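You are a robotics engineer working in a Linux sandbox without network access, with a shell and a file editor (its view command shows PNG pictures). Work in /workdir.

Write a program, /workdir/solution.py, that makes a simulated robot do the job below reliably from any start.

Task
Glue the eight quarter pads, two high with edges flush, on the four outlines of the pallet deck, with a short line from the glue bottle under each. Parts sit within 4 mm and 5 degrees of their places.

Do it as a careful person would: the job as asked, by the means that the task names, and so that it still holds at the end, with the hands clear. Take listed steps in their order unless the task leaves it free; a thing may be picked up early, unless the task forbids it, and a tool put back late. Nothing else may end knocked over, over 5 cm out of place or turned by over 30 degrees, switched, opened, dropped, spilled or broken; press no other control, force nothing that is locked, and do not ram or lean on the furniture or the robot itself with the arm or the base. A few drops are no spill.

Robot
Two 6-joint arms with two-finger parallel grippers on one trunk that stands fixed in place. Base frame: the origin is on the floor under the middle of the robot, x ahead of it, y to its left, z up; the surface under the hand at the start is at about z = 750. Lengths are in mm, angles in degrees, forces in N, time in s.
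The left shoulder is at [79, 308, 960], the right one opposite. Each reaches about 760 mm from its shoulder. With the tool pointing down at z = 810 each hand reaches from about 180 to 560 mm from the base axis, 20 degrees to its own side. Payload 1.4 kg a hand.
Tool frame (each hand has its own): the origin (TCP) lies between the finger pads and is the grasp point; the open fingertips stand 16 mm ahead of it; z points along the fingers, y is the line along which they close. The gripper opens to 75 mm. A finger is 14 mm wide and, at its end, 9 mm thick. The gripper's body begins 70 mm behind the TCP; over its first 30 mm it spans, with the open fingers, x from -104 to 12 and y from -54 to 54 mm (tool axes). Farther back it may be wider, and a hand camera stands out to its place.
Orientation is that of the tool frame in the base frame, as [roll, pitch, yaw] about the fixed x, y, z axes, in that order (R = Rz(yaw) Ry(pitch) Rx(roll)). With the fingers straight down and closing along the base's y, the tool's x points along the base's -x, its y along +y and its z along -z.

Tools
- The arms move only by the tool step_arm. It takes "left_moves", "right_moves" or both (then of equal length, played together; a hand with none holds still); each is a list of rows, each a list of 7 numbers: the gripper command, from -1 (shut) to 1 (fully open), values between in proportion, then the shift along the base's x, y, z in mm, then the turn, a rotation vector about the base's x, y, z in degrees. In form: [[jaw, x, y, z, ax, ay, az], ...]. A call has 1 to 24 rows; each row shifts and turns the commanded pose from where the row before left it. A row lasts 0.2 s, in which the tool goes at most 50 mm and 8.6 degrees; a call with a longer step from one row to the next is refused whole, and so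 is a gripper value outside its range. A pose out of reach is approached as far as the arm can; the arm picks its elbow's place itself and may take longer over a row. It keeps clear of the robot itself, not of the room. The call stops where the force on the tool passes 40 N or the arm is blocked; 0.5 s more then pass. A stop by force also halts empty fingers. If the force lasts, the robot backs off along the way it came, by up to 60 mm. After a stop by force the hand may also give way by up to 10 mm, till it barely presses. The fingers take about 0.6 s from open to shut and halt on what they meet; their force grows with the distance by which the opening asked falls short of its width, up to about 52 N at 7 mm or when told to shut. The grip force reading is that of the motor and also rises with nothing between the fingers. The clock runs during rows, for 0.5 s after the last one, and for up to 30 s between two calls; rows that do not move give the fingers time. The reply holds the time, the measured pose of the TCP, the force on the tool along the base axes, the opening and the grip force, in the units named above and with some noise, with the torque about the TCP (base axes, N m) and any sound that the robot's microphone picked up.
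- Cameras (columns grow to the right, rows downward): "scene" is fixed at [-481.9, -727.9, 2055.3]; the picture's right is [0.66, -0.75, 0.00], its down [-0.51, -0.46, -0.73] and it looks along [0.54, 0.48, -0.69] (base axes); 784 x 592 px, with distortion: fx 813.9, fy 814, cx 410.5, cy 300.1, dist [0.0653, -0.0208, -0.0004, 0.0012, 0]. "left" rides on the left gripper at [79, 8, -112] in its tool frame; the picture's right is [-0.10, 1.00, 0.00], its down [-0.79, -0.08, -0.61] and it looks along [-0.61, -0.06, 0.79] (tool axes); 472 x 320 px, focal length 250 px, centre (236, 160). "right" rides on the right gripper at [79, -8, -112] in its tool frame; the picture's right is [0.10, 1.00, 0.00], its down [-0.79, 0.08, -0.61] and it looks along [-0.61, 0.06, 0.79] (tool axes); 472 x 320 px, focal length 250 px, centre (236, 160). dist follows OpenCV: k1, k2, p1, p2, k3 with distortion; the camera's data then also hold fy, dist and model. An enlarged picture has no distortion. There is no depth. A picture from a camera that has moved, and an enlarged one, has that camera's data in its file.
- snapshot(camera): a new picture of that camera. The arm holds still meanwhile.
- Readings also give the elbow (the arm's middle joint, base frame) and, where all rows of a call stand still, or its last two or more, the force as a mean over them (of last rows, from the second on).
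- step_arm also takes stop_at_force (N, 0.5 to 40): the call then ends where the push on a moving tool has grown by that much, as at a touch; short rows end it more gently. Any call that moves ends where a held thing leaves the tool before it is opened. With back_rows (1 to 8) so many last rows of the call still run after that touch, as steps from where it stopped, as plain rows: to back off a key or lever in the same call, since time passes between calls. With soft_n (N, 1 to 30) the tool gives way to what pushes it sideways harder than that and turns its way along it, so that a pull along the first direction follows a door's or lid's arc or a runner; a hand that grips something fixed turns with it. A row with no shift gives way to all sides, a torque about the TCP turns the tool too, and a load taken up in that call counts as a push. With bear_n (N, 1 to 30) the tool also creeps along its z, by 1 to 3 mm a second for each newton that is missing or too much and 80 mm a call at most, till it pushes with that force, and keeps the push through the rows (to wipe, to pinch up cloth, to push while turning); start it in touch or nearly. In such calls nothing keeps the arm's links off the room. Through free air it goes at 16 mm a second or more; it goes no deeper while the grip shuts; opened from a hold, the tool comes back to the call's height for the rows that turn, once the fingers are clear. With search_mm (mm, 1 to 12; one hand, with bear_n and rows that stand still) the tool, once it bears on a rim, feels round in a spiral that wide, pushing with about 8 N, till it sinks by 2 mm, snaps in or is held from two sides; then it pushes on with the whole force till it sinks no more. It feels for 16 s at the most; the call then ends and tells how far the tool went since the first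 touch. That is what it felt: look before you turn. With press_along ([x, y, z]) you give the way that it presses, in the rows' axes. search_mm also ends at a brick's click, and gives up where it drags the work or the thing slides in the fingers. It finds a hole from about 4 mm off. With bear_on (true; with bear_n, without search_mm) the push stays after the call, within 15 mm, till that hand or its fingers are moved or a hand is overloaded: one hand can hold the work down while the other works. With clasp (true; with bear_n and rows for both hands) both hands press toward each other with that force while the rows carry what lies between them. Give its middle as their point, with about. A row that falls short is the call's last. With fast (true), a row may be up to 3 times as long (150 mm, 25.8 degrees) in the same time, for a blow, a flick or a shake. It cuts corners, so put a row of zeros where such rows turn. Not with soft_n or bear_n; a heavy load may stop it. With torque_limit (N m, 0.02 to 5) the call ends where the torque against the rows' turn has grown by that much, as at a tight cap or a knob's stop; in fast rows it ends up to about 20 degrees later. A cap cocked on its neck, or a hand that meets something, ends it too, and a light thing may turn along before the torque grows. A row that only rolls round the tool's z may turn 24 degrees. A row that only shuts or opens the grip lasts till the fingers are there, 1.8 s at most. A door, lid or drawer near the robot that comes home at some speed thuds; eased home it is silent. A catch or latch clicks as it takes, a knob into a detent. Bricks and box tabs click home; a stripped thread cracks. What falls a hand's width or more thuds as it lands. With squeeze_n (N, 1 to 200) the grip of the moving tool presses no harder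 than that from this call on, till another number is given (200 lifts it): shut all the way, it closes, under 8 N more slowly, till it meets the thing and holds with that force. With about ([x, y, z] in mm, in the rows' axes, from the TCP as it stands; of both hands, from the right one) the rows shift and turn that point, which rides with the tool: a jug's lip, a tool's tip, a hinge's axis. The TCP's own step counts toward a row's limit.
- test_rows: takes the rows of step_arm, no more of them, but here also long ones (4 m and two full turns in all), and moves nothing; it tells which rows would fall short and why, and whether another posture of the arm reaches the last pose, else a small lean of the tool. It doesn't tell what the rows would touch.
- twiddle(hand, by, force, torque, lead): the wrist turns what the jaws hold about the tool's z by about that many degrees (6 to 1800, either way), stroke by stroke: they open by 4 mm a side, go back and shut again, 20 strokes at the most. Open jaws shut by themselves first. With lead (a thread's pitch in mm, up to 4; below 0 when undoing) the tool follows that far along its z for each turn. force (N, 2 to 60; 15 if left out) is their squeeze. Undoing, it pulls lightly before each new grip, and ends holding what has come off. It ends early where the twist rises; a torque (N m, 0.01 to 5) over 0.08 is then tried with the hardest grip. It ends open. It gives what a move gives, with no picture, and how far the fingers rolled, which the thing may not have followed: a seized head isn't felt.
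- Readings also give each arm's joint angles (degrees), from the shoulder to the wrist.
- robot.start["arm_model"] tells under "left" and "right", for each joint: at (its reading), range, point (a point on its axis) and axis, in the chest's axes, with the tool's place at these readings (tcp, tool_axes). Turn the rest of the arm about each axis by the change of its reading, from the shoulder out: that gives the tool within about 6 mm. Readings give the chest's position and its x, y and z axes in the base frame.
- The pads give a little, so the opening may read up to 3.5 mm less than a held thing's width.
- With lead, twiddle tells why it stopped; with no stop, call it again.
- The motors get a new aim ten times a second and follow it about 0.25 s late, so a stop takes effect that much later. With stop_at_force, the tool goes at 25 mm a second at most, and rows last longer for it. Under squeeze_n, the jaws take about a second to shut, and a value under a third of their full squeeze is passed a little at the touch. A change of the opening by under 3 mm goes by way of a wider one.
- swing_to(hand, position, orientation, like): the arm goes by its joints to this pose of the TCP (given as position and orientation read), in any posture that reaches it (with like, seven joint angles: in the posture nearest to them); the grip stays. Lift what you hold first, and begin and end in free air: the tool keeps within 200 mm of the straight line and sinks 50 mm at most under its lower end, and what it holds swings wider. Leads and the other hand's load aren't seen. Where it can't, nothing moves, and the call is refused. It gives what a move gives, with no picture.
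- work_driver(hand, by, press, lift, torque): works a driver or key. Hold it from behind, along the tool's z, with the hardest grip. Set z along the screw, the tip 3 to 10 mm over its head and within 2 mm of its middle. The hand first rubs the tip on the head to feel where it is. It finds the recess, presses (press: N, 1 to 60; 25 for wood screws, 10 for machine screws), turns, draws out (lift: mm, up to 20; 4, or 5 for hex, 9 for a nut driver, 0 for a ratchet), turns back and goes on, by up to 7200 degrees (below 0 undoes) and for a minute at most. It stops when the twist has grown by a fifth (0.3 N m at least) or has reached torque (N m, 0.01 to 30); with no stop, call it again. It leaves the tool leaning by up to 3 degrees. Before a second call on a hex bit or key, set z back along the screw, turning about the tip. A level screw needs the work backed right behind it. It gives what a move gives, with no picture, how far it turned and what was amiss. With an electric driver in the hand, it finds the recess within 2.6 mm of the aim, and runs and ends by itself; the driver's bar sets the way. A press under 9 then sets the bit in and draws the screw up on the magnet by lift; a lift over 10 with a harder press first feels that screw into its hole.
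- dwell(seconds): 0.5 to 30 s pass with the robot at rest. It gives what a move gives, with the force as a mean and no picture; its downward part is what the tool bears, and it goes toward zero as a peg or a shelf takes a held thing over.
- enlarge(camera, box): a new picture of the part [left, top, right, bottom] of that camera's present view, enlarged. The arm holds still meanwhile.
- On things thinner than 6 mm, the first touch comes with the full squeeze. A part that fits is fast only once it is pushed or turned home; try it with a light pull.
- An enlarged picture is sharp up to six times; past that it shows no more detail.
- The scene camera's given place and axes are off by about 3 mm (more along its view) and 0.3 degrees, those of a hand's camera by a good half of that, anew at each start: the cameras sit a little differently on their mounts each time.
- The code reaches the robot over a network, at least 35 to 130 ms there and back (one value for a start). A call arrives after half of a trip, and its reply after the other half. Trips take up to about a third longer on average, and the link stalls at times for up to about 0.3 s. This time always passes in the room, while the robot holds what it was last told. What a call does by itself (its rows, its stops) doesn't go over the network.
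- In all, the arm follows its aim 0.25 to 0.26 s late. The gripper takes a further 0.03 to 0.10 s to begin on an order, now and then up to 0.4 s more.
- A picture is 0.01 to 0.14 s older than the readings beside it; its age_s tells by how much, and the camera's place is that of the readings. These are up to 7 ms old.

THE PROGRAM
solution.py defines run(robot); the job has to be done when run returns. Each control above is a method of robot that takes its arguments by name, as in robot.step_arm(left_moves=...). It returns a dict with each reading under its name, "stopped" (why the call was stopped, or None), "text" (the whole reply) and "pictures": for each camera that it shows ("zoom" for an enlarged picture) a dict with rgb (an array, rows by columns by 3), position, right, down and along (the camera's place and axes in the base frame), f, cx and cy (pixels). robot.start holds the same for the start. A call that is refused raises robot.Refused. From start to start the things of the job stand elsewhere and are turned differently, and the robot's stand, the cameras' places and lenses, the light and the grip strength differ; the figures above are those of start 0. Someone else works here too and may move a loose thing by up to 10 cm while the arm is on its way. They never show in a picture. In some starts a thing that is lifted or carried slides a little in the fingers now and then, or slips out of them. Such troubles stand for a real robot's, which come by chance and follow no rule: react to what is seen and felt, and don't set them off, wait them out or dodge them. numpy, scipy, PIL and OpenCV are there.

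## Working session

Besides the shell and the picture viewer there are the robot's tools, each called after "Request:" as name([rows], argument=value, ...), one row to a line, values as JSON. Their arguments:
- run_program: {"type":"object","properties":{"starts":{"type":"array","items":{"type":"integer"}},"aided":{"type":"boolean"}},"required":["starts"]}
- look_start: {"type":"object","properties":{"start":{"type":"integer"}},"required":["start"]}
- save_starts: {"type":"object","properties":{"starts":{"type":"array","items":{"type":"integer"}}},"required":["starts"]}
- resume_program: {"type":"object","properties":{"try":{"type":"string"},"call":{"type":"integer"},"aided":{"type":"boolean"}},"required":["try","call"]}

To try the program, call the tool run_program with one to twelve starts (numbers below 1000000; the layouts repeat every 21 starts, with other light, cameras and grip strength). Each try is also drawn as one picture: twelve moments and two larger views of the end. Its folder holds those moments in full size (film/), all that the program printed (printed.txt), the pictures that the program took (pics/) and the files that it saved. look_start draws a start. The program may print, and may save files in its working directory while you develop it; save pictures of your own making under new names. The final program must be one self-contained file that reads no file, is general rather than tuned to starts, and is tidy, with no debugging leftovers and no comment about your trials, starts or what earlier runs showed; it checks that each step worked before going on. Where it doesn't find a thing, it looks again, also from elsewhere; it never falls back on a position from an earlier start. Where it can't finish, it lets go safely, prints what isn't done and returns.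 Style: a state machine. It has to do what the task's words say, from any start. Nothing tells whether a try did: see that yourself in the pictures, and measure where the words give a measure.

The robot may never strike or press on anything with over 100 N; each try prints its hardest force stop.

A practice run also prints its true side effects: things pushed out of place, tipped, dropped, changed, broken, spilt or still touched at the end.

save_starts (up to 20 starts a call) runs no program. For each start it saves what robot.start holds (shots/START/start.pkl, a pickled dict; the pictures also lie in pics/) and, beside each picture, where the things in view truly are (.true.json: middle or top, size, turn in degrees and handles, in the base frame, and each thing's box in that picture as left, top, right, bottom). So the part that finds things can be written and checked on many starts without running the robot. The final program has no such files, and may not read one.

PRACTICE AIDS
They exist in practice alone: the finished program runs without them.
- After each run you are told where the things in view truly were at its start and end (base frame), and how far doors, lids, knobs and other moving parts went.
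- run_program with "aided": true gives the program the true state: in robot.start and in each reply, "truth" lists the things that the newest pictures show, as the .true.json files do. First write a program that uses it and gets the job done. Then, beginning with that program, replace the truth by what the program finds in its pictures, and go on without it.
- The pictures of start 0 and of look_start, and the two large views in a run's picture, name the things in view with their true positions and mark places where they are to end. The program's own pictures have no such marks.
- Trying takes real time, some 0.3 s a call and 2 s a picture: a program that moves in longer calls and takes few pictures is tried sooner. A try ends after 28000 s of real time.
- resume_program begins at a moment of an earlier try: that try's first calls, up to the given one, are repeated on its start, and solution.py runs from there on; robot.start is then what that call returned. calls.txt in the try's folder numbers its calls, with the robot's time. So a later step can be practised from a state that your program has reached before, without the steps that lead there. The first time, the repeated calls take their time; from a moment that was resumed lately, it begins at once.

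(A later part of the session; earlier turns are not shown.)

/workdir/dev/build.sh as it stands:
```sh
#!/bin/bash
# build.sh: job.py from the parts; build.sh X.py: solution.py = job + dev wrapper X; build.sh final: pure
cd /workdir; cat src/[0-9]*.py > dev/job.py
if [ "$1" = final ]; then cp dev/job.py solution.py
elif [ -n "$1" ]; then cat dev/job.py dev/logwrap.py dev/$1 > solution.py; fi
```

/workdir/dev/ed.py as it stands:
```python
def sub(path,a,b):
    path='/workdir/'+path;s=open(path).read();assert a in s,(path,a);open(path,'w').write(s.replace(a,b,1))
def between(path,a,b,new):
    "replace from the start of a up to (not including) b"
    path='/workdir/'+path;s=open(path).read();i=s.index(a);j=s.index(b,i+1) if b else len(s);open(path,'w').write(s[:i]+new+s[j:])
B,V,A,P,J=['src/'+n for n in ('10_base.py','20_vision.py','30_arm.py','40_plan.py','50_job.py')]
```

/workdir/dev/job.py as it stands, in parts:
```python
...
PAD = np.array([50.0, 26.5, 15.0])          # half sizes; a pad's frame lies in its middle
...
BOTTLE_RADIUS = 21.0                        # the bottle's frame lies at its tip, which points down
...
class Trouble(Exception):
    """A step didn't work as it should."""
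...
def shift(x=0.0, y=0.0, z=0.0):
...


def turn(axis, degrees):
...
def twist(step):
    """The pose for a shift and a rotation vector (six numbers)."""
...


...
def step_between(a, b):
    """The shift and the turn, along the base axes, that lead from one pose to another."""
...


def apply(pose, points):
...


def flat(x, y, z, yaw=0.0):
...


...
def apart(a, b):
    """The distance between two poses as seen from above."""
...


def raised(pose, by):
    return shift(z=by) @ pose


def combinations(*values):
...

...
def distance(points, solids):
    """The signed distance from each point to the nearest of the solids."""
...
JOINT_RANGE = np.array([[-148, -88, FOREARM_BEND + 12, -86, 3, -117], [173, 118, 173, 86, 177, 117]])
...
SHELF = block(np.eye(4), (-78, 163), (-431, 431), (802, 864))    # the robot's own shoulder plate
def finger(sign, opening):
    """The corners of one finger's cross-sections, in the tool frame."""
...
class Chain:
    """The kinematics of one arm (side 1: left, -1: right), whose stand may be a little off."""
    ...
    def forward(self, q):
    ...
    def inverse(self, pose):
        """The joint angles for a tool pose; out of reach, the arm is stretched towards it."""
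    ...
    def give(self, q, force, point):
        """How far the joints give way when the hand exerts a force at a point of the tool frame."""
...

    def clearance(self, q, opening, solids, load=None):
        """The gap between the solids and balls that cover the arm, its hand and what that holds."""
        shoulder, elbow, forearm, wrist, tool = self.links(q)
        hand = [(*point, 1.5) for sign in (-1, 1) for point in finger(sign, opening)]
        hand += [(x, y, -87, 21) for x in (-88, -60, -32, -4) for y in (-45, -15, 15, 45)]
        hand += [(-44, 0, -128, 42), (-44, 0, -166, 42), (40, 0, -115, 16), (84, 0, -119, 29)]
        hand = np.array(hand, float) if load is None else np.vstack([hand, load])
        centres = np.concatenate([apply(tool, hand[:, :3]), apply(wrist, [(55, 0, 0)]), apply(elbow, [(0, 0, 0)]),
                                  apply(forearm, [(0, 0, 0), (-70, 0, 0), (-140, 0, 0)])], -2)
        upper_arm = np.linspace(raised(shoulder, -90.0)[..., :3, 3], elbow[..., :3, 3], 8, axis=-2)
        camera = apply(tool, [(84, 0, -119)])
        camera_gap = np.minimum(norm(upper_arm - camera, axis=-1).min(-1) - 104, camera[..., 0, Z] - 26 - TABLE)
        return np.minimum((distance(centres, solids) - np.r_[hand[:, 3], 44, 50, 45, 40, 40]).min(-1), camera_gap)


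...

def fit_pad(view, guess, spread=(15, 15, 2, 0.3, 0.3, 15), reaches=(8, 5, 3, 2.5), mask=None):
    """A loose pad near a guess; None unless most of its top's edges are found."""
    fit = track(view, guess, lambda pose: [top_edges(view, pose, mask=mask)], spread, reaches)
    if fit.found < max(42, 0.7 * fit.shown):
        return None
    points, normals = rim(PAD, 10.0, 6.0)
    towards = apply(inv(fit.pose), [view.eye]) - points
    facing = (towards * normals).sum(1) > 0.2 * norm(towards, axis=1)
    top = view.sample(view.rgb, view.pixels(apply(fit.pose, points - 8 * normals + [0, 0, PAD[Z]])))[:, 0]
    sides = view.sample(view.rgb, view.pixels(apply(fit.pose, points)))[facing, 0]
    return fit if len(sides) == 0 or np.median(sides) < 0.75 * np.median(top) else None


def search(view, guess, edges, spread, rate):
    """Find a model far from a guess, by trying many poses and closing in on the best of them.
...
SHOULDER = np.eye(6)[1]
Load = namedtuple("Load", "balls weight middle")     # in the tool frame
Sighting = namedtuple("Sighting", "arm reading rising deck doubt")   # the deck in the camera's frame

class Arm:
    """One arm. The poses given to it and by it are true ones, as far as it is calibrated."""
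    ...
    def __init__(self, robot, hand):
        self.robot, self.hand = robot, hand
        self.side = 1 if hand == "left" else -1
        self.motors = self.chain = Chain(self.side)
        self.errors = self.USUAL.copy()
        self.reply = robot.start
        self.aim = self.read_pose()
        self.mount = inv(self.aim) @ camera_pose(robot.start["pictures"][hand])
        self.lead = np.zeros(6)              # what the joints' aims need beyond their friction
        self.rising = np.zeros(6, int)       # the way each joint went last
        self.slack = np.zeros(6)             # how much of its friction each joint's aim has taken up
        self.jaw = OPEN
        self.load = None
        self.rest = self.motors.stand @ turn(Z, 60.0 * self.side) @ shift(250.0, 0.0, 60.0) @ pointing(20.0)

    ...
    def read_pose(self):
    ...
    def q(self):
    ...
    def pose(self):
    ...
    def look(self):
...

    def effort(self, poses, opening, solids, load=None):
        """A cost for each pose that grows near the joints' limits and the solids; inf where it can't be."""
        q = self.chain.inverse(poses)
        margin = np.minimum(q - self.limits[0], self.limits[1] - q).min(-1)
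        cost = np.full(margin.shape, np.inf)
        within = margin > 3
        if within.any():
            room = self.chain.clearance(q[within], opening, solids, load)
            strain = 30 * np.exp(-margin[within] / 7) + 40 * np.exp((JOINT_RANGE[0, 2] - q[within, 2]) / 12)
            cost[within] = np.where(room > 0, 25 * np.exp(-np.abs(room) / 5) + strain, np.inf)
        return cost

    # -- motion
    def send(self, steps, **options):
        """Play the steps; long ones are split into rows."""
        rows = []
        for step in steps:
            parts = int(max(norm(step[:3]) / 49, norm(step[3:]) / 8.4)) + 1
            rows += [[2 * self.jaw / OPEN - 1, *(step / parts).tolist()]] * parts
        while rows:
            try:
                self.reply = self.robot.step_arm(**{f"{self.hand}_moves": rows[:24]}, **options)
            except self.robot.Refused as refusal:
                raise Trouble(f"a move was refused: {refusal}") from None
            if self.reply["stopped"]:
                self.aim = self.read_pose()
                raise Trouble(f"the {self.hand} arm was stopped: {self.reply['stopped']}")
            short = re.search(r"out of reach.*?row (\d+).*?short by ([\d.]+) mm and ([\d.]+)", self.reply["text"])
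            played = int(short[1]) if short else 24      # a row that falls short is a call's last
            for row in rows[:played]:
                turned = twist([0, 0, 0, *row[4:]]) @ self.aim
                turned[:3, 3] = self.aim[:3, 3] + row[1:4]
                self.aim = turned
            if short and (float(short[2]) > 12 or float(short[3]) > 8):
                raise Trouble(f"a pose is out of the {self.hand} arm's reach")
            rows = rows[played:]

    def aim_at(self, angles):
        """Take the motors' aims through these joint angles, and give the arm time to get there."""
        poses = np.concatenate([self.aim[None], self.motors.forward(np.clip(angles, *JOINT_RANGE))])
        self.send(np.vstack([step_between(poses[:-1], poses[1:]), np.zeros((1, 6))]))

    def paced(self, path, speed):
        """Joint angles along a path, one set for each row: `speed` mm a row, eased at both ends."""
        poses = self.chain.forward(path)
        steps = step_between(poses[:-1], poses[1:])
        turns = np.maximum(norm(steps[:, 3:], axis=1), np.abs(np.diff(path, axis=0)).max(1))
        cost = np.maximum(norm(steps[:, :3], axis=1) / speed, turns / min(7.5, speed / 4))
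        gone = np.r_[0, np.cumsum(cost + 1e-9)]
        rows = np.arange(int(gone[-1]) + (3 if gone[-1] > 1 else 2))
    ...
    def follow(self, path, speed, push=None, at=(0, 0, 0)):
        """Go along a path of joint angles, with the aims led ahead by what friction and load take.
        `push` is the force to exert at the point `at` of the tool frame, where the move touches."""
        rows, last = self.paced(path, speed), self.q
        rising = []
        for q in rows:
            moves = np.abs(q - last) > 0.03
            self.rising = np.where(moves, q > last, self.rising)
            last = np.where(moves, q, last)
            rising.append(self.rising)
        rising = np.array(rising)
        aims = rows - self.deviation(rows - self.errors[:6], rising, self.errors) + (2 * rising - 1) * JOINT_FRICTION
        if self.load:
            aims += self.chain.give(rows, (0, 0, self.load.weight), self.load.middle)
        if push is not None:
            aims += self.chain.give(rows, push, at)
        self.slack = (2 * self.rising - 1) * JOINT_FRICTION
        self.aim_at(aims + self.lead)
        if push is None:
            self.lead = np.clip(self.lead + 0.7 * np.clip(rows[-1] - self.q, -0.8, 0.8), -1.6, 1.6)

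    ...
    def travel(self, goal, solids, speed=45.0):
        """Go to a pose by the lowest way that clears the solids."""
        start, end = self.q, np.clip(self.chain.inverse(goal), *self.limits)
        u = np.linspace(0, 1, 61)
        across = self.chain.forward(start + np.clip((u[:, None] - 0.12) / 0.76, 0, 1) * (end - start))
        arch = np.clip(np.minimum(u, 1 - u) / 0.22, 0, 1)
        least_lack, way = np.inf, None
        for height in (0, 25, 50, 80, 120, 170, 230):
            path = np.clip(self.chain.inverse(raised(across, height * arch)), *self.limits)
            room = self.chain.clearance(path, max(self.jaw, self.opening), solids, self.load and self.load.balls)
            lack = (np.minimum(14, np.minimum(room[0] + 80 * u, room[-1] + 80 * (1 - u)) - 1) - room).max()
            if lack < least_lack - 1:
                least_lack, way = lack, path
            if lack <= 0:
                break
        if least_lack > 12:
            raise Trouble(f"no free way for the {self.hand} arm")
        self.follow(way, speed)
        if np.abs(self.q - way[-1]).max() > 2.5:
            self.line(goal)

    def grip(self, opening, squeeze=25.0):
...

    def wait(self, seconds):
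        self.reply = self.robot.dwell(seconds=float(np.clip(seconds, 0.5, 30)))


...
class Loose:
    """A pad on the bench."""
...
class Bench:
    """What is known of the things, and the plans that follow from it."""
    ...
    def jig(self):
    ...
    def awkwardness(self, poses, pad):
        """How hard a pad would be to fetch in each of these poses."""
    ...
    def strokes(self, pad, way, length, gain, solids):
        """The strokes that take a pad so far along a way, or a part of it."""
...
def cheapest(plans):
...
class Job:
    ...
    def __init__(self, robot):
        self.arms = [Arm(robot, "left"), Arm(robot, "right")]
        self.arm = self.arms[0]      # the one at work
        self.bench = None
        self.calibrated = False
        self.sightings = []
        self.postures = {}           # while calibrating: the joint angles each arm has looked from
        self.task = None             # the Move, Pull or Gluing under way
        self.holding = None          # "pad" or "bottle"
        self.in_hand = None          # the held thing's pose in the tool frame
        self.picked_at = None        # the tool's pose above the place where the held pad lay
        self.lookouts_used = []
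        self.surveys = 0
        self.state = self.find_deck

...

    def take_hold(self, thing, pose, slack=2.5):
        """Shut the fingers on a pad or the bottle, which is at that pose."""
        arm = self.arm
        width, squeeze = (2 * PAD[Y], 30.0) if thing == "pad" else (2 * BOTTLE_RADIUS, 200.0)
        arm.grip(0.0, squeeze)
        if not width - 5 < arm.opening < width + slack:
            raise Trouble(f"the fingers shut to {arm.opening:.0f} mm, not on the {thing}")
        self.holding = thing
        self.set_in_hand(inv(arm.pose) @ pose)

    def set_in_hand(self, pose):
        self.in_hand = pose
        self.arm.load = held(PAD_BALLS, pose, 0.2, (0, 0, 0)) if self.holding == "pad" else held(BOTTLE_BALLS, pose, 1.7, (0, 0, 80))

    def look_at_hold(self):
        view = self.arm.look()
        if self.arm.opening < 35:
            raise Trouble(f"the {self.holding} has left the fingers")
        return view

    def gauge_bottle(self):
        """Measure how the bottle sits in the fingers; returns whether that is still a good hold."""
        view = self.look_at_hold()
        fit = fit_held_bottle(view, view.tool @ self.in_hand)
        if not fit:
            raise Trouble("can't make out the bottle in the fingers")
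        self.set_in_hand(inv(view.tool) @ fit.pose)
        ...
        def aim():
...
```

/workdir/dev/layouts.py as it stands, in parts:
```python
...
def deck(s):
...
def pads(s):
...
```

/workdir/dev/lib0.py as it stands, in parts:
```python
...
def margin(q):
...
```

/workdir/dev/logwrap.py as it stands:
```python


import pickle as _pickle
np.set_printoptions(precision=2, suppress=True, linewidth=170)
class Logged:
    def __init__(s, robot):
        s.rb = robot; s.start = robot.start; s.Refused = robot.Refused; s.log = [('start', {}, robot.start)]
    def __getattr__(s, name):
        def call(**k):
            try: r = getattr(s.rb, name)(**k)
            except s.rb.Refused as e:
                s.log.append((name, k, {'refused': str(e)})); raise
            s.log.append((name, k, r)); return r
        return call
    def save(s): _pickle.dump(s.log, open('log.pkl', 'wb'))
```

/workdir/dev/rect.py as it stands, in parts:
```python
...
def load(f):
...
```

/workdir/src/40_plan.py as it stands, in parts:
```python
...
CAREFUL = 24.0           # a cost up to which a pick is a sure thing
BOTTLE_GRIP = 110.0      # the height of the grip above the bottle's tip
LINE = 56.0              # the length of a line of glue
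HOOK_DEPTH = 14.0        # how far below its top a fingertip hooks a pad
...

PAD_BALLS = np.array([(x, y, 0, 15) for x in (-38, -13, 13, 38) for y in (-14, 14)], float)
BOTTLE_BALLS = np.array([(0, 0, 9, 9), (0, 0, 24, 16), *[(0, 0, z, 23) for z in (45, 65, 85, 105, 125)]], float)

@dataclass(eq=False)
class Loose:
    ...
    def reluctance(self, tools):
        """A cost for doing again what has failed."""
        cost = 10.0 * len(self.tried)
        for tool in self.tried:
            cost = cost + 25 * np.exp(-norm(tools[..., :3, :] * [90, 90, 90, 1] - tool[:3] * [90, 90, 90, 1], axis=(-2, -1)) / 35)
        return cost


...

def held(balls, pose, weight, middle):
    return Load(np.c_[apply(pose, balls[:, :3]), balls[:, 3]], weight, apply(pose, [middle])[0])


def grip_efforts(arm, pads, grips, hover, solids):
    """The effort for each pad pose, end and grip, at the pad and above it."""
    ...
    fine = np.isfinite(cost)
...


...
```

View /workdir/tmp/m.png

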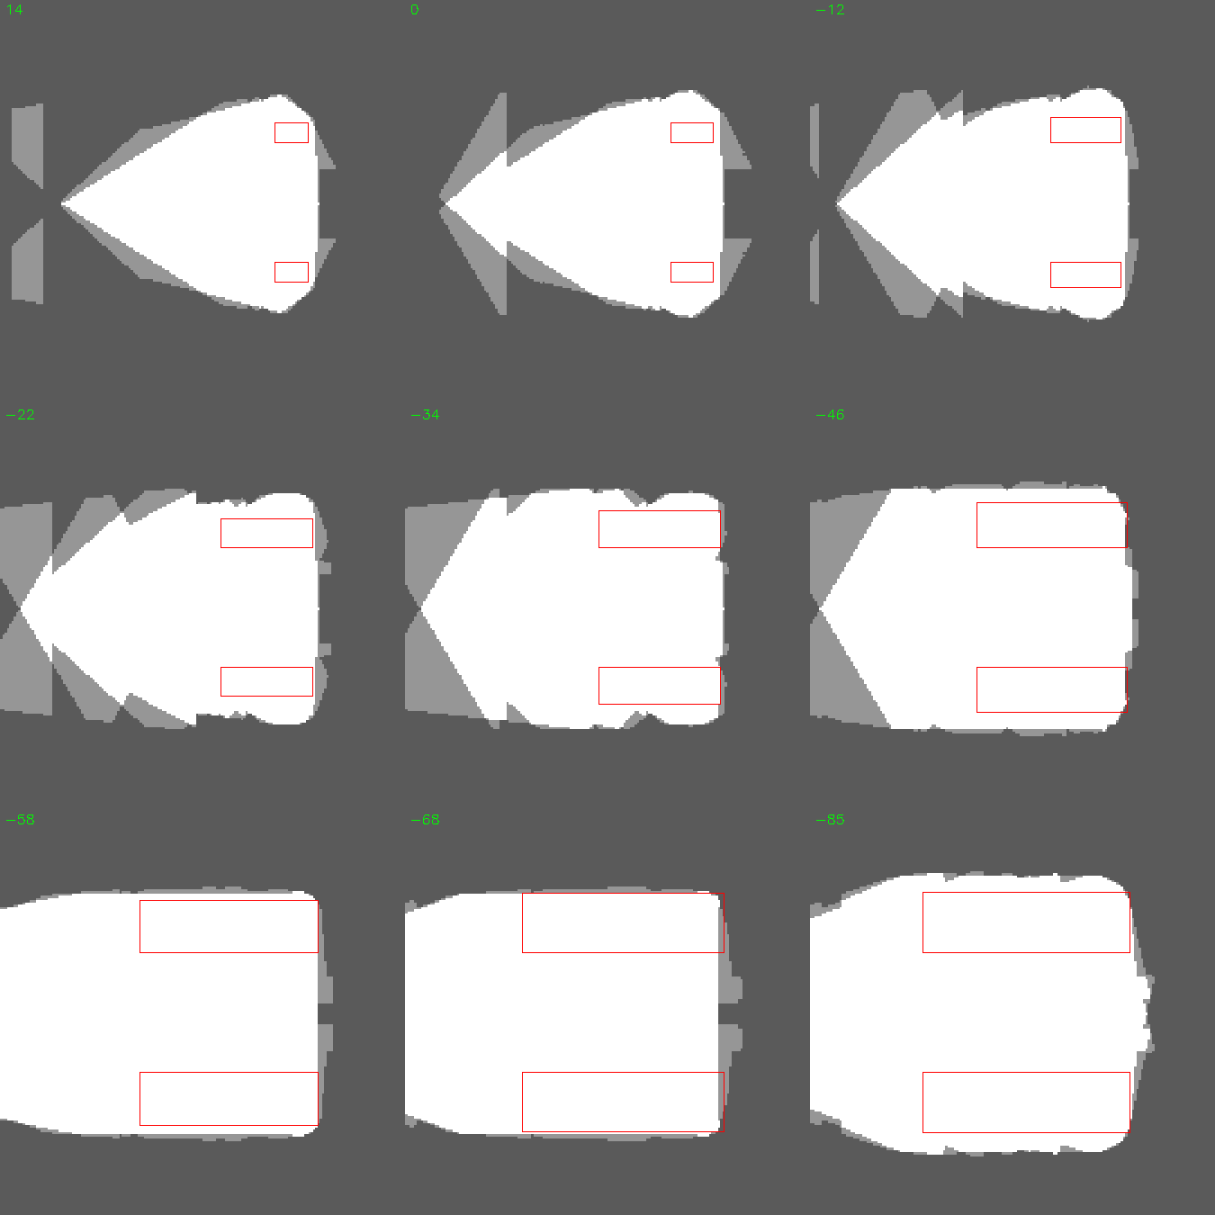

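```bash
cd /workdir/dev; cat > t17.py <<'E'
from util import *
O=pickle.load(open('/workdir/runs/023_start21/body.pkl','rb'));c=Chain(1)
Ps=[];F=[]
for P,t in O:
    m=re.search(r'\(row (\d+): (.*?); short by ([\d.]+)',t)
    if m:
        k=int(m[1])-1
        if k<3: continue
        d=P[k-1][:3,3]-P[k][:3,3];Ps.append(shift(*(d/norm(d)*float(m[3])))@P[k]);F.append(1)
    else: Ps.append(P[-1]);F.append(0)
Ps=np.array(Ps);F=np.array(F,bool)
body=np.array([(x,y,-87) for x in (-88,-60,-32,-4) for y in (-45,-15,15,45)],float)
bc=distance(apply(Ps,body),[SHELF]).min(1)-21
def clr(x,n=2):
    zs=(16,0,-22,-46,-70);S=np.array([[(xx,s*(26.5+y),z) for xx in (x[i],x[5+i]) for y in (0,x[10+i]) for s in (-1,1)] for i,z in enumerate(zs)])
    D=np.linspace(S[:-1],S[1:],n+1).reshape(-1,3)
    return np.minimum(distance(apply(Ps,D),[SHELF]).min(1)-x[15],bc+x[16])
x0=np.array([-7,-12,-32,-56,-80,7,7,9,11,12,9,9,13,20,27,1.5,0])
def res(x): 
    k=clr(x);return np.r_[np.where(F,k,np.minimum(k,0)),(x-x0)*0.15]
for n in (1,2,4):
  k=clr(x0,n);print(n,'fail',np.percentile(k[F],[0,10,50,90,100]),'ok',np.percentile(k[~F],[0,10,50]))
x=least_squares(res,x0,loss='soft_l1').x;print(x[:15].reshape(3,5),x[15:])
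for n in (1,2,4):
  k=clr(x,n);print(n,'fail',np.percentile(k[F],[0,10,50,90,100]),'ok',np.percentile(k[~F],[0,10,50]))
k=clr(x)
for i in np.argsort(-k*F)[:8]: print(k[i].round(1),c.inverse(Ps[i]).round(),Ps[i][:3,3].round(),Ps[i][:3,0].round(2),Ps[i][:3,2].round(2))
E
python t17.py
```

```text
1 fail [-4.65 -1.95  2.8   9.9  17.09] ok [-5.5  -4.89 -4.09]
2 fail [-4.65 -2.18  2.38  8.4  16.7 ] ok [-5.5  -4.89 -4.09]
4 fail [-4.65 -2.39  1.77  7.99 14.88] ok [-5.5  -4.89 -4.09]
[[  -7.     -8.08  -31.19  -69.43 -102.35]
 [   0.9     4.48    6.3    -1.21    2.68]
 [   6.5     9.15   15.7    21.84   21.42]] [6.96 5.13]
1 fail [-4.27 -1.31  0.25  3.5  10.72] ok [-1.6   0.11  1.  ]
2 fail [-4.27 -1.37  0.1   2.25  6.19] ok [-2.07 -0.1   1.  ]
4 fail [-4.27 -1.48 -0.13  1.69  6.19] ok [-2.07 -0.1   0.98]
6.2 [-71.   7. 147.  27.  55. -91.] [187. 481. 794.] [-0.77  0.28 -0.57] [ 0.54 -0.19 -0.82]
5.7 [ 30.  -0. 143.  40.  62. -96.] [220. 161. 824.] [ 0.52  0.72 -0.47] [-0.27 -0.38 -0.88]
5.1 [-52.   8. 144.  28.  90. -68.] [155. 490. 794.] [-0.96  0.27 -0.  ] [ 0. -0. -1.]
4.6 [  36.   10.  139.   34.   81. -113.] [263. 167. 794.] [ 0.85  0.5  -0.17] [-0.15 -0.09 -0.98]
3.9 [-31.   9. 144.  33. 125. 101.] [209. 457. 794.] [ 0.52 -0.63 -0.57] [-0.37  0.44 -0.82]
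3.3 [-41.   2. 149.  22. 109.  69.] [213. 451. 794.] [ 0.34 -0.88 -0.34] [-0.12  0.32 -0.94]
2.7 [-80.  17. 144.  28.  85.  32.] [125. 455. 771.] [ 0.38 -0.91  0.17] [ 0.07 -0.16 -0.98]
2.6 [-60.  -2. 143.  31.  83. -41.] [158. 486. 824.] [-0.93 -0.31 -0.17] [ 0.16  0.06 -0.98]
```

```bash
cd /workdir/dev; tail -25 ../runs/022_start38/trace.txt | cut -c1-170; grep -n "pull" ../runs/022_start38/trace.txt | cut -c1-170; python t9.py 022_start38; cat t_plan.py; cat layouts.py | head -40
```

```text
 605.1 #366   sight [-2.8 -0.6 -0.8 -0.1  0.3  0.1] 33 35 err [ 0.21 -0.5   1.43  0.09  0.1  -0.22]
 618.6 #372   sight [-2.1 -0.5 -1.  -0.1  0.2  0.2] 37 41 err 
 618.6 #372 laid 0 [-0.21  0.5  45.    0.    0.   -0.22]
 618.6 #372 == pick left [354. -90.] t-0 b-0 r0 y-0 -> 2 4
 637.5 #383   hand [-1.02  0.84 -1.5   0.   -0.28  0.21] 52.3 (72, 72)
 639.3 #384 == gauge_pad left
 639.3 #385   hand [-0.63 -0.35 -0.52  0.06 -0.1  -0.  ] 52.3 (79, 92)
 639.3 #385 == lay left
 642.7 #387   sight [-1.5 -1.2  0.4  0.  -0.1  0.1] 53 67 err [ 2.55  1.4  44.16  0.64  0.25 -0.46]
 644.9 #389   sight [-1.9 -1.4  0.6  0.  -0.   0. ] 53 75 err [ 3.34  3.15  9.27  1.62 -0.63  0.44]
 648.9 #394   sight [-0.8 -0.3  0.6  0.1 -0.1 -0. ] 44 44 err [-0.31  0.18  3.96  0.59  0.41  0.43]
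 654.2 #400   sight [-0.9 -1.4  0.5  0.1 -0.1 -0.1] 42 43 err [ 0.81 -0.41 -0.93 -0.22  0.35  0.47]
 667.5 #406   sight [-1.7 -0.5  0.2  0.  -0.1 -0. ] 91 106 err 
 667.5 #406 laid 2 [ 0.81 -0.41 45.    0.    0.    0.47]
 667.5 #406 == pick right [ 500. -100.] t20 b-0 r0 y-0 -> 3 15
 683.8 #413   hand [-1.83  1.5  -2.59 -0.14 -0.24 -0.21] 52.2 (18, 36)
 685.6 #414 == gauge_pad right
 685.6 #415   hand [-0.61 -0.76 -2.62 -0.08 -0.48  0.01] 52.2 (86, 92)
 685.6 #415 == lay right
 691.3 #417   sight [-0.6 -2.2 -0.1  0.1  0.1  0. ] 59 60 err [-0.14 -4.72 45.77 -0.43 -0.03 -0.34]
 693.4 #419   sight [-0.2 -1.6  0.2  0.   0.3  0.2] 70 75 err [ 3.58 -1.23 11.93 -1.08 -0.56 -0.24]
 697.5 #424   sight [-1.1 -0.7  0.5 -0.   0.3  0.3] 49 51 err [-0.54 -0.11  4.53 -0.91  0.05 -0.41]
 700.8 #428   sight [-0.8 -0.8  0.3 -0.1  0.3  0.3] 50 52 err [-0.06 -0.43 -0.33 -0.89  0.2  -0.34]
 714.0 #434   sight [-0.4 -1.4  0.1 -0.1  0.4  0. ] 76 80 err 
 714.0 #434 laid 3 [ 0.06  0.43 45.    0.    0.   -0.34]
80: 468.3 #283 == pull left [738.  98.] 0.0 [ -5. -28.   0.] 18.0 -16
82: 492.1 #293 pulled [740.  88. 767.  -0.  -0.  31.] True
83: 492.1 #293 == pull left [740.  88.] 0.0 [ -5. -28.   0.] 18.0 -32
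85: 510.1 #303 pulled [744.  81. 767.  -0.  -0.  37.] True
022_start38 434 plan [2, 1, 2, 2] [(array([744.,  81., 767.,  -0.,  -0.,  37.]), 6, np.float64(636.8735618805414), 0)] card -8.07187988834373 [423. 175. 773.   0.   0. -89.]
lay 1 1 [ 9.91 44.56]
pick L [inf inf] F [inf inf]
fetch None
pull None
pick L [inf inf] F [inf inf]
fetch None
pull None
left [-0.76 -0.09  0.46 -1.65  0.22 -2.31] [ 1.93 -0.5   0.26  0.09 -0.27  0.  ]
right [ 0.51  0.17 -0.21 -3.49 -0.81 -2.35] [-1.93  0.5   0.12 -0.39 -0.42  0.  ]
from util import *
class RB: start=pickle.load(open('../shots/0/start.pkl','rb'))
def gname(g):
    y,r,t=Rotation.from_matrix((g@inv(pointing(0)))[:3,:3]).as_euler('ZXY',degrees=True);return f'{-t:z.0f}/{-g[0,3]:z.0f}'+(f'r{r:.0f}' if abs(r)>1 else '')+(f'y{y:.0f}' if abs(y)>1 else '')
for s in map(int,sys.argv[1:]) if sys.argv[1:] else range(21):
    D=layouts.deck(s);arms=[a for a in (Arm(RB,'left'),Arm(RB,'right')) if apart(a.chain.stand,D)<670]
    b=Bench(D,arms);b.bottle=D@shift(90,180,-5);b.loose=[Loose(p,100,3) for p in layouts.pads(s)];o=[];t0=time.process_time();wet=[];tm=0
    for it in range(40):
        if not b.openings(): break
        t=time.process_time();f=b.next_task(wet);tm=max(tm,time.process_time()-t);d='!' if b.daring>100 else ''
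        if not f: o.append('STUCK'+str([p.pose[:2,3].round() for p in b.loose]));break
        if isinstance(f,Gluing): wet=[x[0] for x in f.strokes];o.append(f'{d}G{f.arm.hand[0]}{len(wet)}')
        elif isinstance(f,Pull):
            o.append(f'{d}{"P" if f.force else "H"}{f.arm.hand[0]}{f.pad.pose[:2,3].round().astype(int)}{f.length:.0f}mm@{heading(f.way):.0f}t{np.degrees(np.arccos(-f.start[2,2])):.0f}');f.pad.pose=shift(*f.way*f.length)@f.pad.pose
        elif f.spot: o.append(f'{d}{f.arm.hand[0]}{f.cost:.0f}');f.spot.pads.append(f.goal);wet.remove(f.spot);b.loose.remove(f.pad)
        else: o.append(f'{d}F{f.arm.hand[0]}{f.pad.pose[:2,3].round().astype(int)}{gname(f.grip)}');f.pad.pose=f.goal
    print(s,' '.join(o),f'| {tm:.1f} {time.process_time()-t0:.0f}s',flush=True)
from lib0 import *
D={8:(465,20,-90),10:(465,70,-90),11:(415,70,-90),12:(465,70,-90),20:(415,170,-90)}
def deck(s):
    s%=21
    d=[] if s in D else [x for x in truth(s) if 'deck' in x['name']]
    x,y,a=D[s] if s in D else (*d[0]['centre'][:2],d[0]['yaw'])
    return T(rz(a),[x,y,773])
P20=[(339,-94,-92),(312,532,152),(420,-105,-95),(332,405,-90),(514,-92,-105),(594,214,90),(713,-81,-136),(495,466,169)]
def pads(s):
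    if s%21==20: return [T(rz(a),[x,y,765]) for x,y,a in P20]
    return [T(rz(x['yaw']),x['centre']) for x in truth(s%21) if x['name']=='quarter pad']
```

View /workdir/runs/022_start38/film.png

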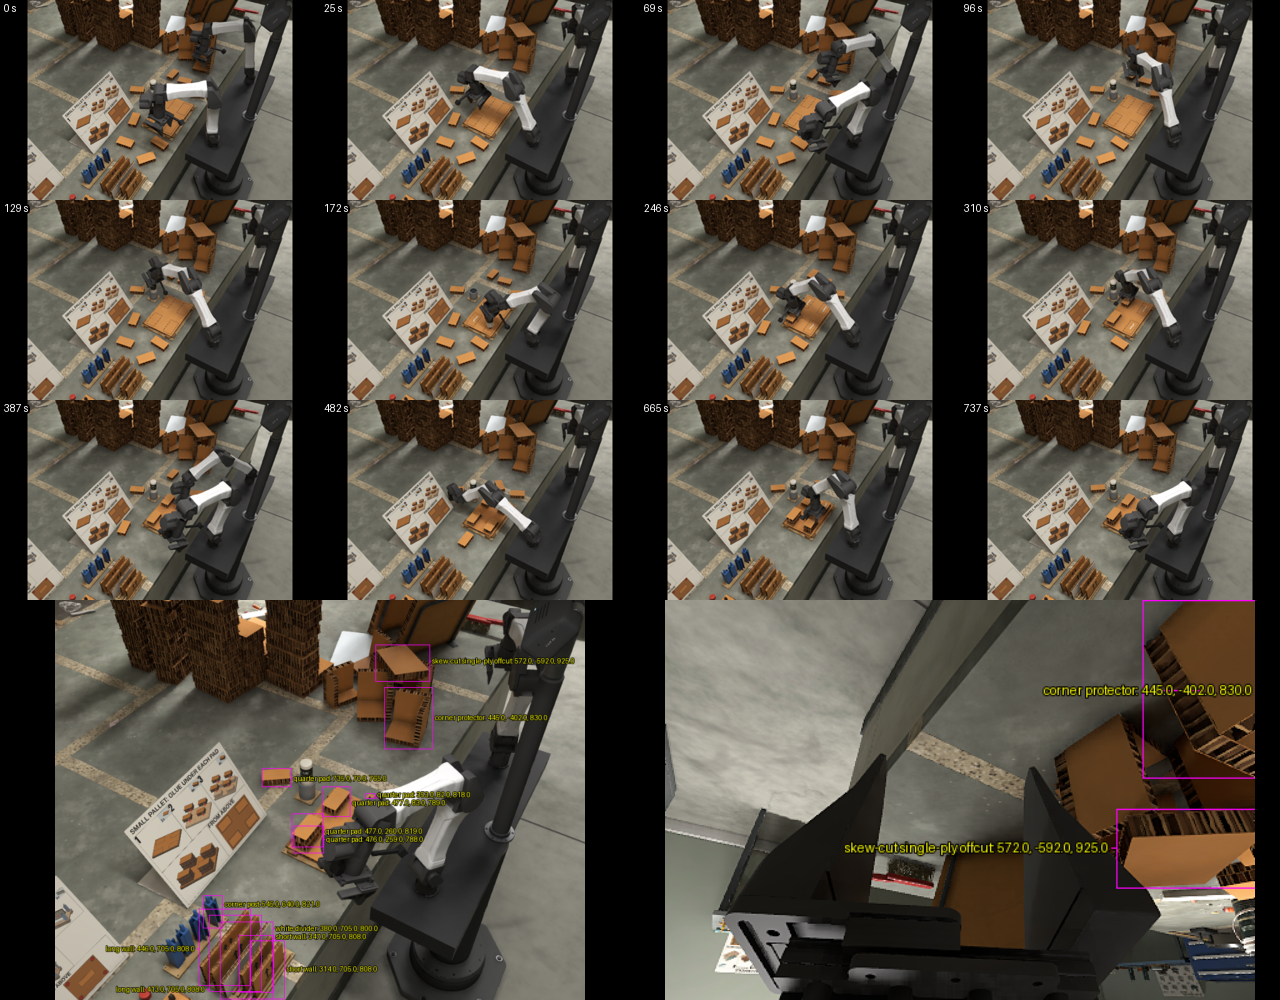

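```bash
cd /workdir/dev; ./build.sh; cat > t18.py <<'E'
from util import *
class RB: start=pickle.load(open('../shots/0/start.pkl','rb'))
s=int(sys.argv[1]);x0,y0,yaw=map(float,sys.argv[2:5])
D=layouts.deck(s);arms=[a for a in (Arm(RB,'left'),Arm(RB,'right')) if apart(a.chain.stand,D)<670]
b=Bench(D,arms);b.bottle=D@shift(90,180,-5);pad=Loose(flat(x0,y0,765,yaw),100,3);b.loose=[pad];b.daring=np.inf
print(b.bottle[:2,3],[ (*p[:2,3].round(),) for p in layouts.pads(s)])
h=Bench.holder
for wb in (True,False):
    Bench.holder=lambda s,w=True:h(s,w and wb)
    for a in (yaw-25,yaw,yaw+25):
        x,y=combinations(x0+np.arange(-40,21,20.),y0+np.arange(80,-121,-20.))
        print(wb,'yaw',a);print(b.awkwardness(flat(x,y,765,a),pad).reshape(4,-1)[::-1].round().astype(int))
    solids=b.solids(but=pad)+[b.jig()]
    for ang in range(0,360,20):
        way=turn(Z,ang)[:3,0];P=b.strokes(pad,way,90,0,solids)
        if P:
            p=cheapest(P);print(ang,len(P),max(q.length for q in P),round(p.cost),p.arm.hand,p.force,p.length,(inv(pad.pose)@p.start@shift(z=16))[:3,3].round())
E
python t18.py 17 729 87 25
```

```text
[595.  80.] [(np.float64(481.0), np.float64(-167.0)), (np.float64(351.0), np.float64(396.0)), (np.float64(729.0), np.float64(87.0)), (np.float64(362.0), np.float64(524.0)), (np.float64(342.0), np.float64(-93.0)), (np.float64(587.0), np.float64(322.0)), (np.float64(595.0), np.float64(-189.0)), (np.float64(530.0), np.float64(495.0))]
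True yaw 0.0
[[100 100 100 100 100 100 100 100 100 100 100]
 [100 100 100 100 100 100 100 100 100  53  39]
 [ 44  51 100 100 100 100 100 100  62  39  30]
 [ 21  36  76 100 100 100 100 100  48  28  22]]
True yaw 25.0
[[100 100 100 100 100 100 100 100 100 100 100]
 [100 100 100 100 100 100 100 100 100  58  36]
 [ 46 100 100 100 100 100 100  53  32  27  22]
 [ 23 100 100 100 100 100 100  34  22  20  17]]
True yaw 50.0
[[100 100 100 100 100 100 100 100 100 100 100]
 [100 100 100 100 100 100 100 100 100  58  43]
 [100 100 100 100 100 100 100  50  39  34  31]
 [100 100 100 100 100 100  89  36  30  27  24]]
120 2 21.658481440438848 55 left 2.0 21.658481440438848 [ 14. -18.  21.]
140 4 40 30 right 0.0 40 [-40. -41.  11.]
160 2 40 31 right 0.0 18 [-31. -38.  11.]
260 1 18 24 left 0.0 18 [-33.  38.   9.]
280 3 18 30 left 0.0 18 [21. 41.  7.]
300 2 18 37 left 0.0 18 [ 5. 40.  7.]
320 1 18 41 left 0.0 18 [35. 40.  9.]
340 1 18 56 right 0.0 18 [-58.   6.  11.]
False yaw 0.0
[[100 100 100  77 100 100 100 100 100 100 100]
 [100 100 100  45  68 100 100 100 100  53  39]
 [ 44  45  35  28  42  82 100  97  61  39  30]
 [ 19  29  32  25  34  42 100 100  48  28  22]]
False yaw 25.0
[[100 100 100 100 100 100 100 100 100 100 100]
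 [100 100 100 100 100 100 100 100 100  57  36]
 [ 44 100  56 100 100 100 100  52  32  27  22]
 [ 21  25  28  39  62 100 100  34  22  20  17]]
False yaw 50.0
[[100 100 100 100 100 100 100 100 100 100 100]
 [100 100 100 100 100 100 100 100 100  58  43]
 [100 100 100 100 100 100 100  47  39  34  31]
 [100 100 100 100 100 100  57  33  30  27  24]]
0 1 18.0 36 left 2.0 18.0 [-32.  12.  21.]
20 2 18.0 30 left 2.0 18.0 [-32.  12.  21.]
40 2 18.0 30 left 2.0 18.0 [-32.  12.  21.]
60 2 18.0 31 left 2.0 18.0 [-32.  -3.  21.]
80 5 18 27 left 2.0 12.350487109525993 [-25.  -0.  23.]
100 8 22.96391700749855 30 left 2.0 18.0 [ 39. -13.  25.]
120 11 40 31 left 2.0 21.658481440438848 [ 40. -10.  23.]
140 14 40 23 left 2.0 9.239482590306576 [-25.  -0.  23.]
160 5 40 28 right 0.0 40 [-31. -38.  11.]
180 4 21.92831465779811 36 left 2.0 18.0 [-10.  -3.  21.]
200 5 18.14511553582352 32 left 2.0 18.0 [15. 12. 21.]
220 4 19.340454127348075 33 left 2.0 18.0 [-10.  12.  21.]
240 3 26.38937774196178 31 left 2.0 18.0 [-10.  12.  21.]
260 10 30.662083586616177 19 left 0.0 18 [ 1. 41.  8.]
280 11 22.96391700749855 15 left 0.0 18 [ 1. 41.  8.]
300 14 40 14 left 0.0 18 [-35.  40.   8.]
320 12 18 17 left 0.0 18 [-17.  41.   8.]
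340 5 18 19 left 0.0 18 [-37.  41.   8.]
```

```bash
cd /workdir/dev; for r in ../runs/02[012]*; do s=${r##*start}; echo -n "${r##*/} "; grep -m1 " deck \[" $r/trace.txt | sed 's/.*deck//' | tr '\n' ' '; python - <<E
import layouts,numpy as np
print(layouts.deck($s)[:2,3])
E
done
```

```text
020_start15  [417.54 220.33 773.    -0.    -0.   -90.23] 14 [415. 220.]
020_start6  [416.59 162.78 773.    -0.    -0.   -90.79] 14 [415. 170.]
021_start21  [466.17 126.28 773.     0.     0.   -89.03] 13 [465. 120.]
021_start24  [453.64 117.98 773.    -0.    -0.   -90.14] 14 [465. 120.]
021_start25 [315. 414.]
021_start27  [417.42 163.24 773.    -0.    -0.   -90.92] 14 [415. 170.]
021_start31  [465.92  74.62 773.     0.     0.   -89.22] 14 [465.  70.]
021_start33  [470.51  64.88 773.    -0.    -0.   -90.5 ] 14 [465.  70.]
021_start38  [422.36 174.36 773.     0.     0.   -89.16] 14 [415. 170.]
021_start39  [428.22 108.94 773.    -0.    -0.   -91.73] 14 [415. 120.]
022_start21  [466.42 126.51 773.     0.     0.   -89.04] 14 [465. 120.]
022_start24  [451.77 117.8  773.    -0.    -0.   -90.31] 14 [465. 120.]
022_start25  [314.67 410.95 773.     0.     0.   -45.09] 7 [315. 414.]
022_start27  [418.93 164.11 773.    -0.    -0.   -90.71] 14 [415. 170.]
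022_start31  [466.52  74.15 773.     0.     0.   -89.15] 14 [465.  70.]
022_start38  [423.07 175.38 773.     0.     0.   -89.24] 14 [415. 170.]
```

```bash
cd /workdir/dev; cp -r ../src ../tmp/src_022; cat > e1.py <<'E'
from ed import *
# ---- base
sub(B,'''    def clearance(self, q, opening, solids, load=None):''','''    def guard_gap(self, q, opening):
        """How far the fingers are from where the robot, which goes by its motors, shuns its own shelf."""
        sections = np.reshape([finger(sign, opening) for sign in (-1, 1)], (2, 5, 4, 3))
        points = np.linspace(sections[:, :-1], sections[:, 1:], 3).reshape(-1, 3)
        points[:, X] *= np.where(points[:, X] < 0, 1.2, 0.6)
        return distance(apply(self.forward(q), points), [SHELF]).min(-1) - 6

    def clearance(self, q, opening, solids, load=None):''')
sub(B,'''def raised(pose, by):''','''def likeness(poses, others):
    """For each pose: 1 for each of the others that it equals, and less for one that it is near to."""
    return sum(np.exp(-norm((poses - other)[..., :3, :] * [90, 90, 90, 1], axis=(-2, -1)) / 35) for other in others)


def raised(pose, by):''')
# ---- arm
sub(A,'''Load = namedtuple("Load", "balls weight middle")     # in the tool frame
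''','''Load = namedtuple("Load", "balls weight middle")     # in the frame of the thing that is held
LOADS = {"pad": Load(np.array([(x, y, 0, 15) for x in (-38, -13, 13, 38) for y in (-14, 14)]), 0.2, (0, 0, 0)),
         "bottle": Load(np.array([(0, 0, 9, 9), (0, 0, 24, 16), *[(0, 0, z, 23) for z in range(45, 126, 20)]]), 1.7, (0, 0, 80))}
''')
sub(A,'''        self.load = None
''','''        self.holding = None                  # "pad" or "bottle"
        self.in_hand = self.as_taken = None  # its pose in the tool frame, now and when it was gripped
        self.mishaps = []                    # the poses at which something went wrong
''')
sub(A,'''    def effort(self, poses, opening, solids, load=None):''','''    def effort(self, poses, opening, solids):''')
sub(A,'''            room = self.chain.clearance(q[within], opening, solids, load)
            strain = 30 * np.exp(-margin[within] / 7) + 40 * np.exp((JOINT_RANGE[0, 2] - q[within, 2]) / 12)
            cost[within] = np.where(room > 0, 25 * np.exp(-np.abs(room) / 5) + strain, np.inf)
        return cost
''','''            q = q[within]
            room = self.chain.clearance(q, opening, solids)
            near = (poses[within][:, X, 3] < 320) & (room > 0)
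            room[near] = np.minimum(room[near], self.motors.guard_gap(q[near] - self.errors[:6], min(opening, 56)))
            strain = 30 * np.exp(-margin[within] / 7) + 40 * np.exp((JOINT_RANGE[0, 2] - q[:, 2]) / 12)
            cost[within] = np.where(room > 0, 25 * np.exp(-np.abs(room) / 5) + strain, np.inf)
        return cost + 30 * likeness(poses, self.mishaps)
''')
between(A,'''            for row in rows[:played]:''','''    def aim_at''','''            for row in rows[:played]:
                self.move_aim(row[1:])
            if short:
                self.take_back(float(short[2]), float(short[3]))
            rows = rows[played:]

    def move_aim(self, step):
        turned = twist([0, 0, 0, *step[3:]]) @ self.aim
        turned[:3, 3] = self.aim[:3, 3] + step[:3]
        self.aim = turned

    def take_back(self, millimetres, degrees):
        """Where a row falls short by so much, the robot puts its aim back to what it can reach."""
        reached = self.motors.forward(self.motors.inverse(self.read_pose()) + self.slack + self.lead)
        step = step_between(self.aim, reached).reshape(2, 3)
        self.move_aim((step * np.minimum(1, np.c_[[millimetres, degrees]] / (norm(step, axis=1, keepdims=True) + 1e-9))).ravel())
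        if millimetres > 12 or degrees > 8:
            raise Trouble(f"a pose is out of the {self.hand} arm's reach")

''')
sub(A,'''        if self.load:
            aims += self.chain.give(rows, (0, 0, self.load.weight), self.load.middle)
''','''        if self.holding:
            load = LOADS[self.holding]
            aims += self.chain.give(rows, (0, 0, load.weight), apply(self.in_hand, [load.middle])[0])
''')
sub(A,'''        least_lack, way = np.inf, None
''','''        least_lack, way, balls = np.inf, None, None
        if self.holding:
            balls = LOADS[self.holding].balls
            balls = np.c_[apply(self.in_hand, balls[:, :3]), balls[:, 3]]
''')
sub(A,'''solids, self.load and self.load.balls)''','''solids, balls)''')
sub(A,'''    def wait(self, seconds):''','''    def take_hold(self, thing, pose, slack=2.5):
        """Shut the fingers on a pad or the bottle, which is at that pose."""
        width, squeeze = (2 * PAD[Y], 30.0) if thing == "pad" else (2 * BOTTLE_RADIUS, 200.0)
        self.grip(0.0, squeeze)
        if not width - 5 < self.opening < width + slack:
            raise Trouble(f"the fingers shut to {self.opening:.0f} mm, not on the {thing}")
        self.holding = thing
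        self.in_hand = self.as_taken = inv(self.pose) @ pose

    def look_at_hold(self):
        view = self.look()
        if self.opening < 35:
            raise Trouble(f"the {self.holding} has left the fingers")
        return view

    def tool_for(self, pose):
        """The tool's pose that puts the held thing at that pose."""
        return pose @ inv(self.in_hand)

    def let_go(self, opening):
        self.holding = self.in_hand = None
        self.grip(opening)
        if self.opening < opening - 6:
            raise Trouble("the fingers don't open")

    def wait(self, seconds):''')
# ---- vision
sub(V,'''reaches=(8, 5, 3, 2.5), mask=None):
    """A loose pad''','''reaches=(8, 5, 3, 2.5), mask=None, least=42):
    """A loose pad''')
sub(V,'max(42, 0.7','max(least, 0.7')
# ---- plan
between(P,'PAD_BALLS =','@dataclass','\n')
between(P,'def held(','def grip_efforts','')
sub(P,'BOTTLE_GRIP = 110.0 ','BOTTLE_GRIP = 100.0 ')
sub(P,'LINE = 56.0 ','LINE = 60.0 ')
between(P,'''        cost = 10.0 * len(self.tried)''','''@dataclass''','''        return 10.0 * len(self.tried) + 25 * likeness(tools, self.tried)


''')
E
python e1.py; sed -n 36,75p ../src/40_plan.py
```

```text
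LAYING, FETCHING = laying_grips(), fetching_grips()


@dataclass(eq=False)
class Loose:
    """A pad on the bench."""
    pose: np.ndarray
    seen_from: float     # the distance at which its pose was measured
    hits: int = 1
    tried: tuple = ()    # the tool's poses in the attempts on it that failed

    def reluctance(self, tools):
        """A cost for doing again what has failed."""
        return 10.0 * len(self.tried) + 25 * likeness(tools, self.tried)


@dataclass(eq=False)
class Spot:
    """An outline and what stands on it; poses are in the deck's frame."""
    place: np.ndarray
    pads: list
    glued_at: float = -np.inf
    drawn_at: float = None
    strokes: int = 0
    white: float = 0.0   # the area of glue seen on it

    def surface(self, layer=None):
        return raised(self.place, 2 * PAD[Z] * (len(self.pads) if layer is None else layer))


# A pad's move: `grip` is the tool in the pad's frame; it goes to `spot`, or else to `goal` on the bench.
Move = namedtuple("Move", "cost arm pad start grip goal spot")
Pull = namedtuple("Pull", "cost arm pad start end force way length")
Gluing = namedtuple("Gluing", "cost arm grip take strokes")      # strokes: spot, start, end


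def overlap(pad, other):
    return distance(apply(pad, [(-24, 0, 0), (0, 0, 0), (24, 0, 0)]), [Solid(other, PAD)]).min() < 12
```

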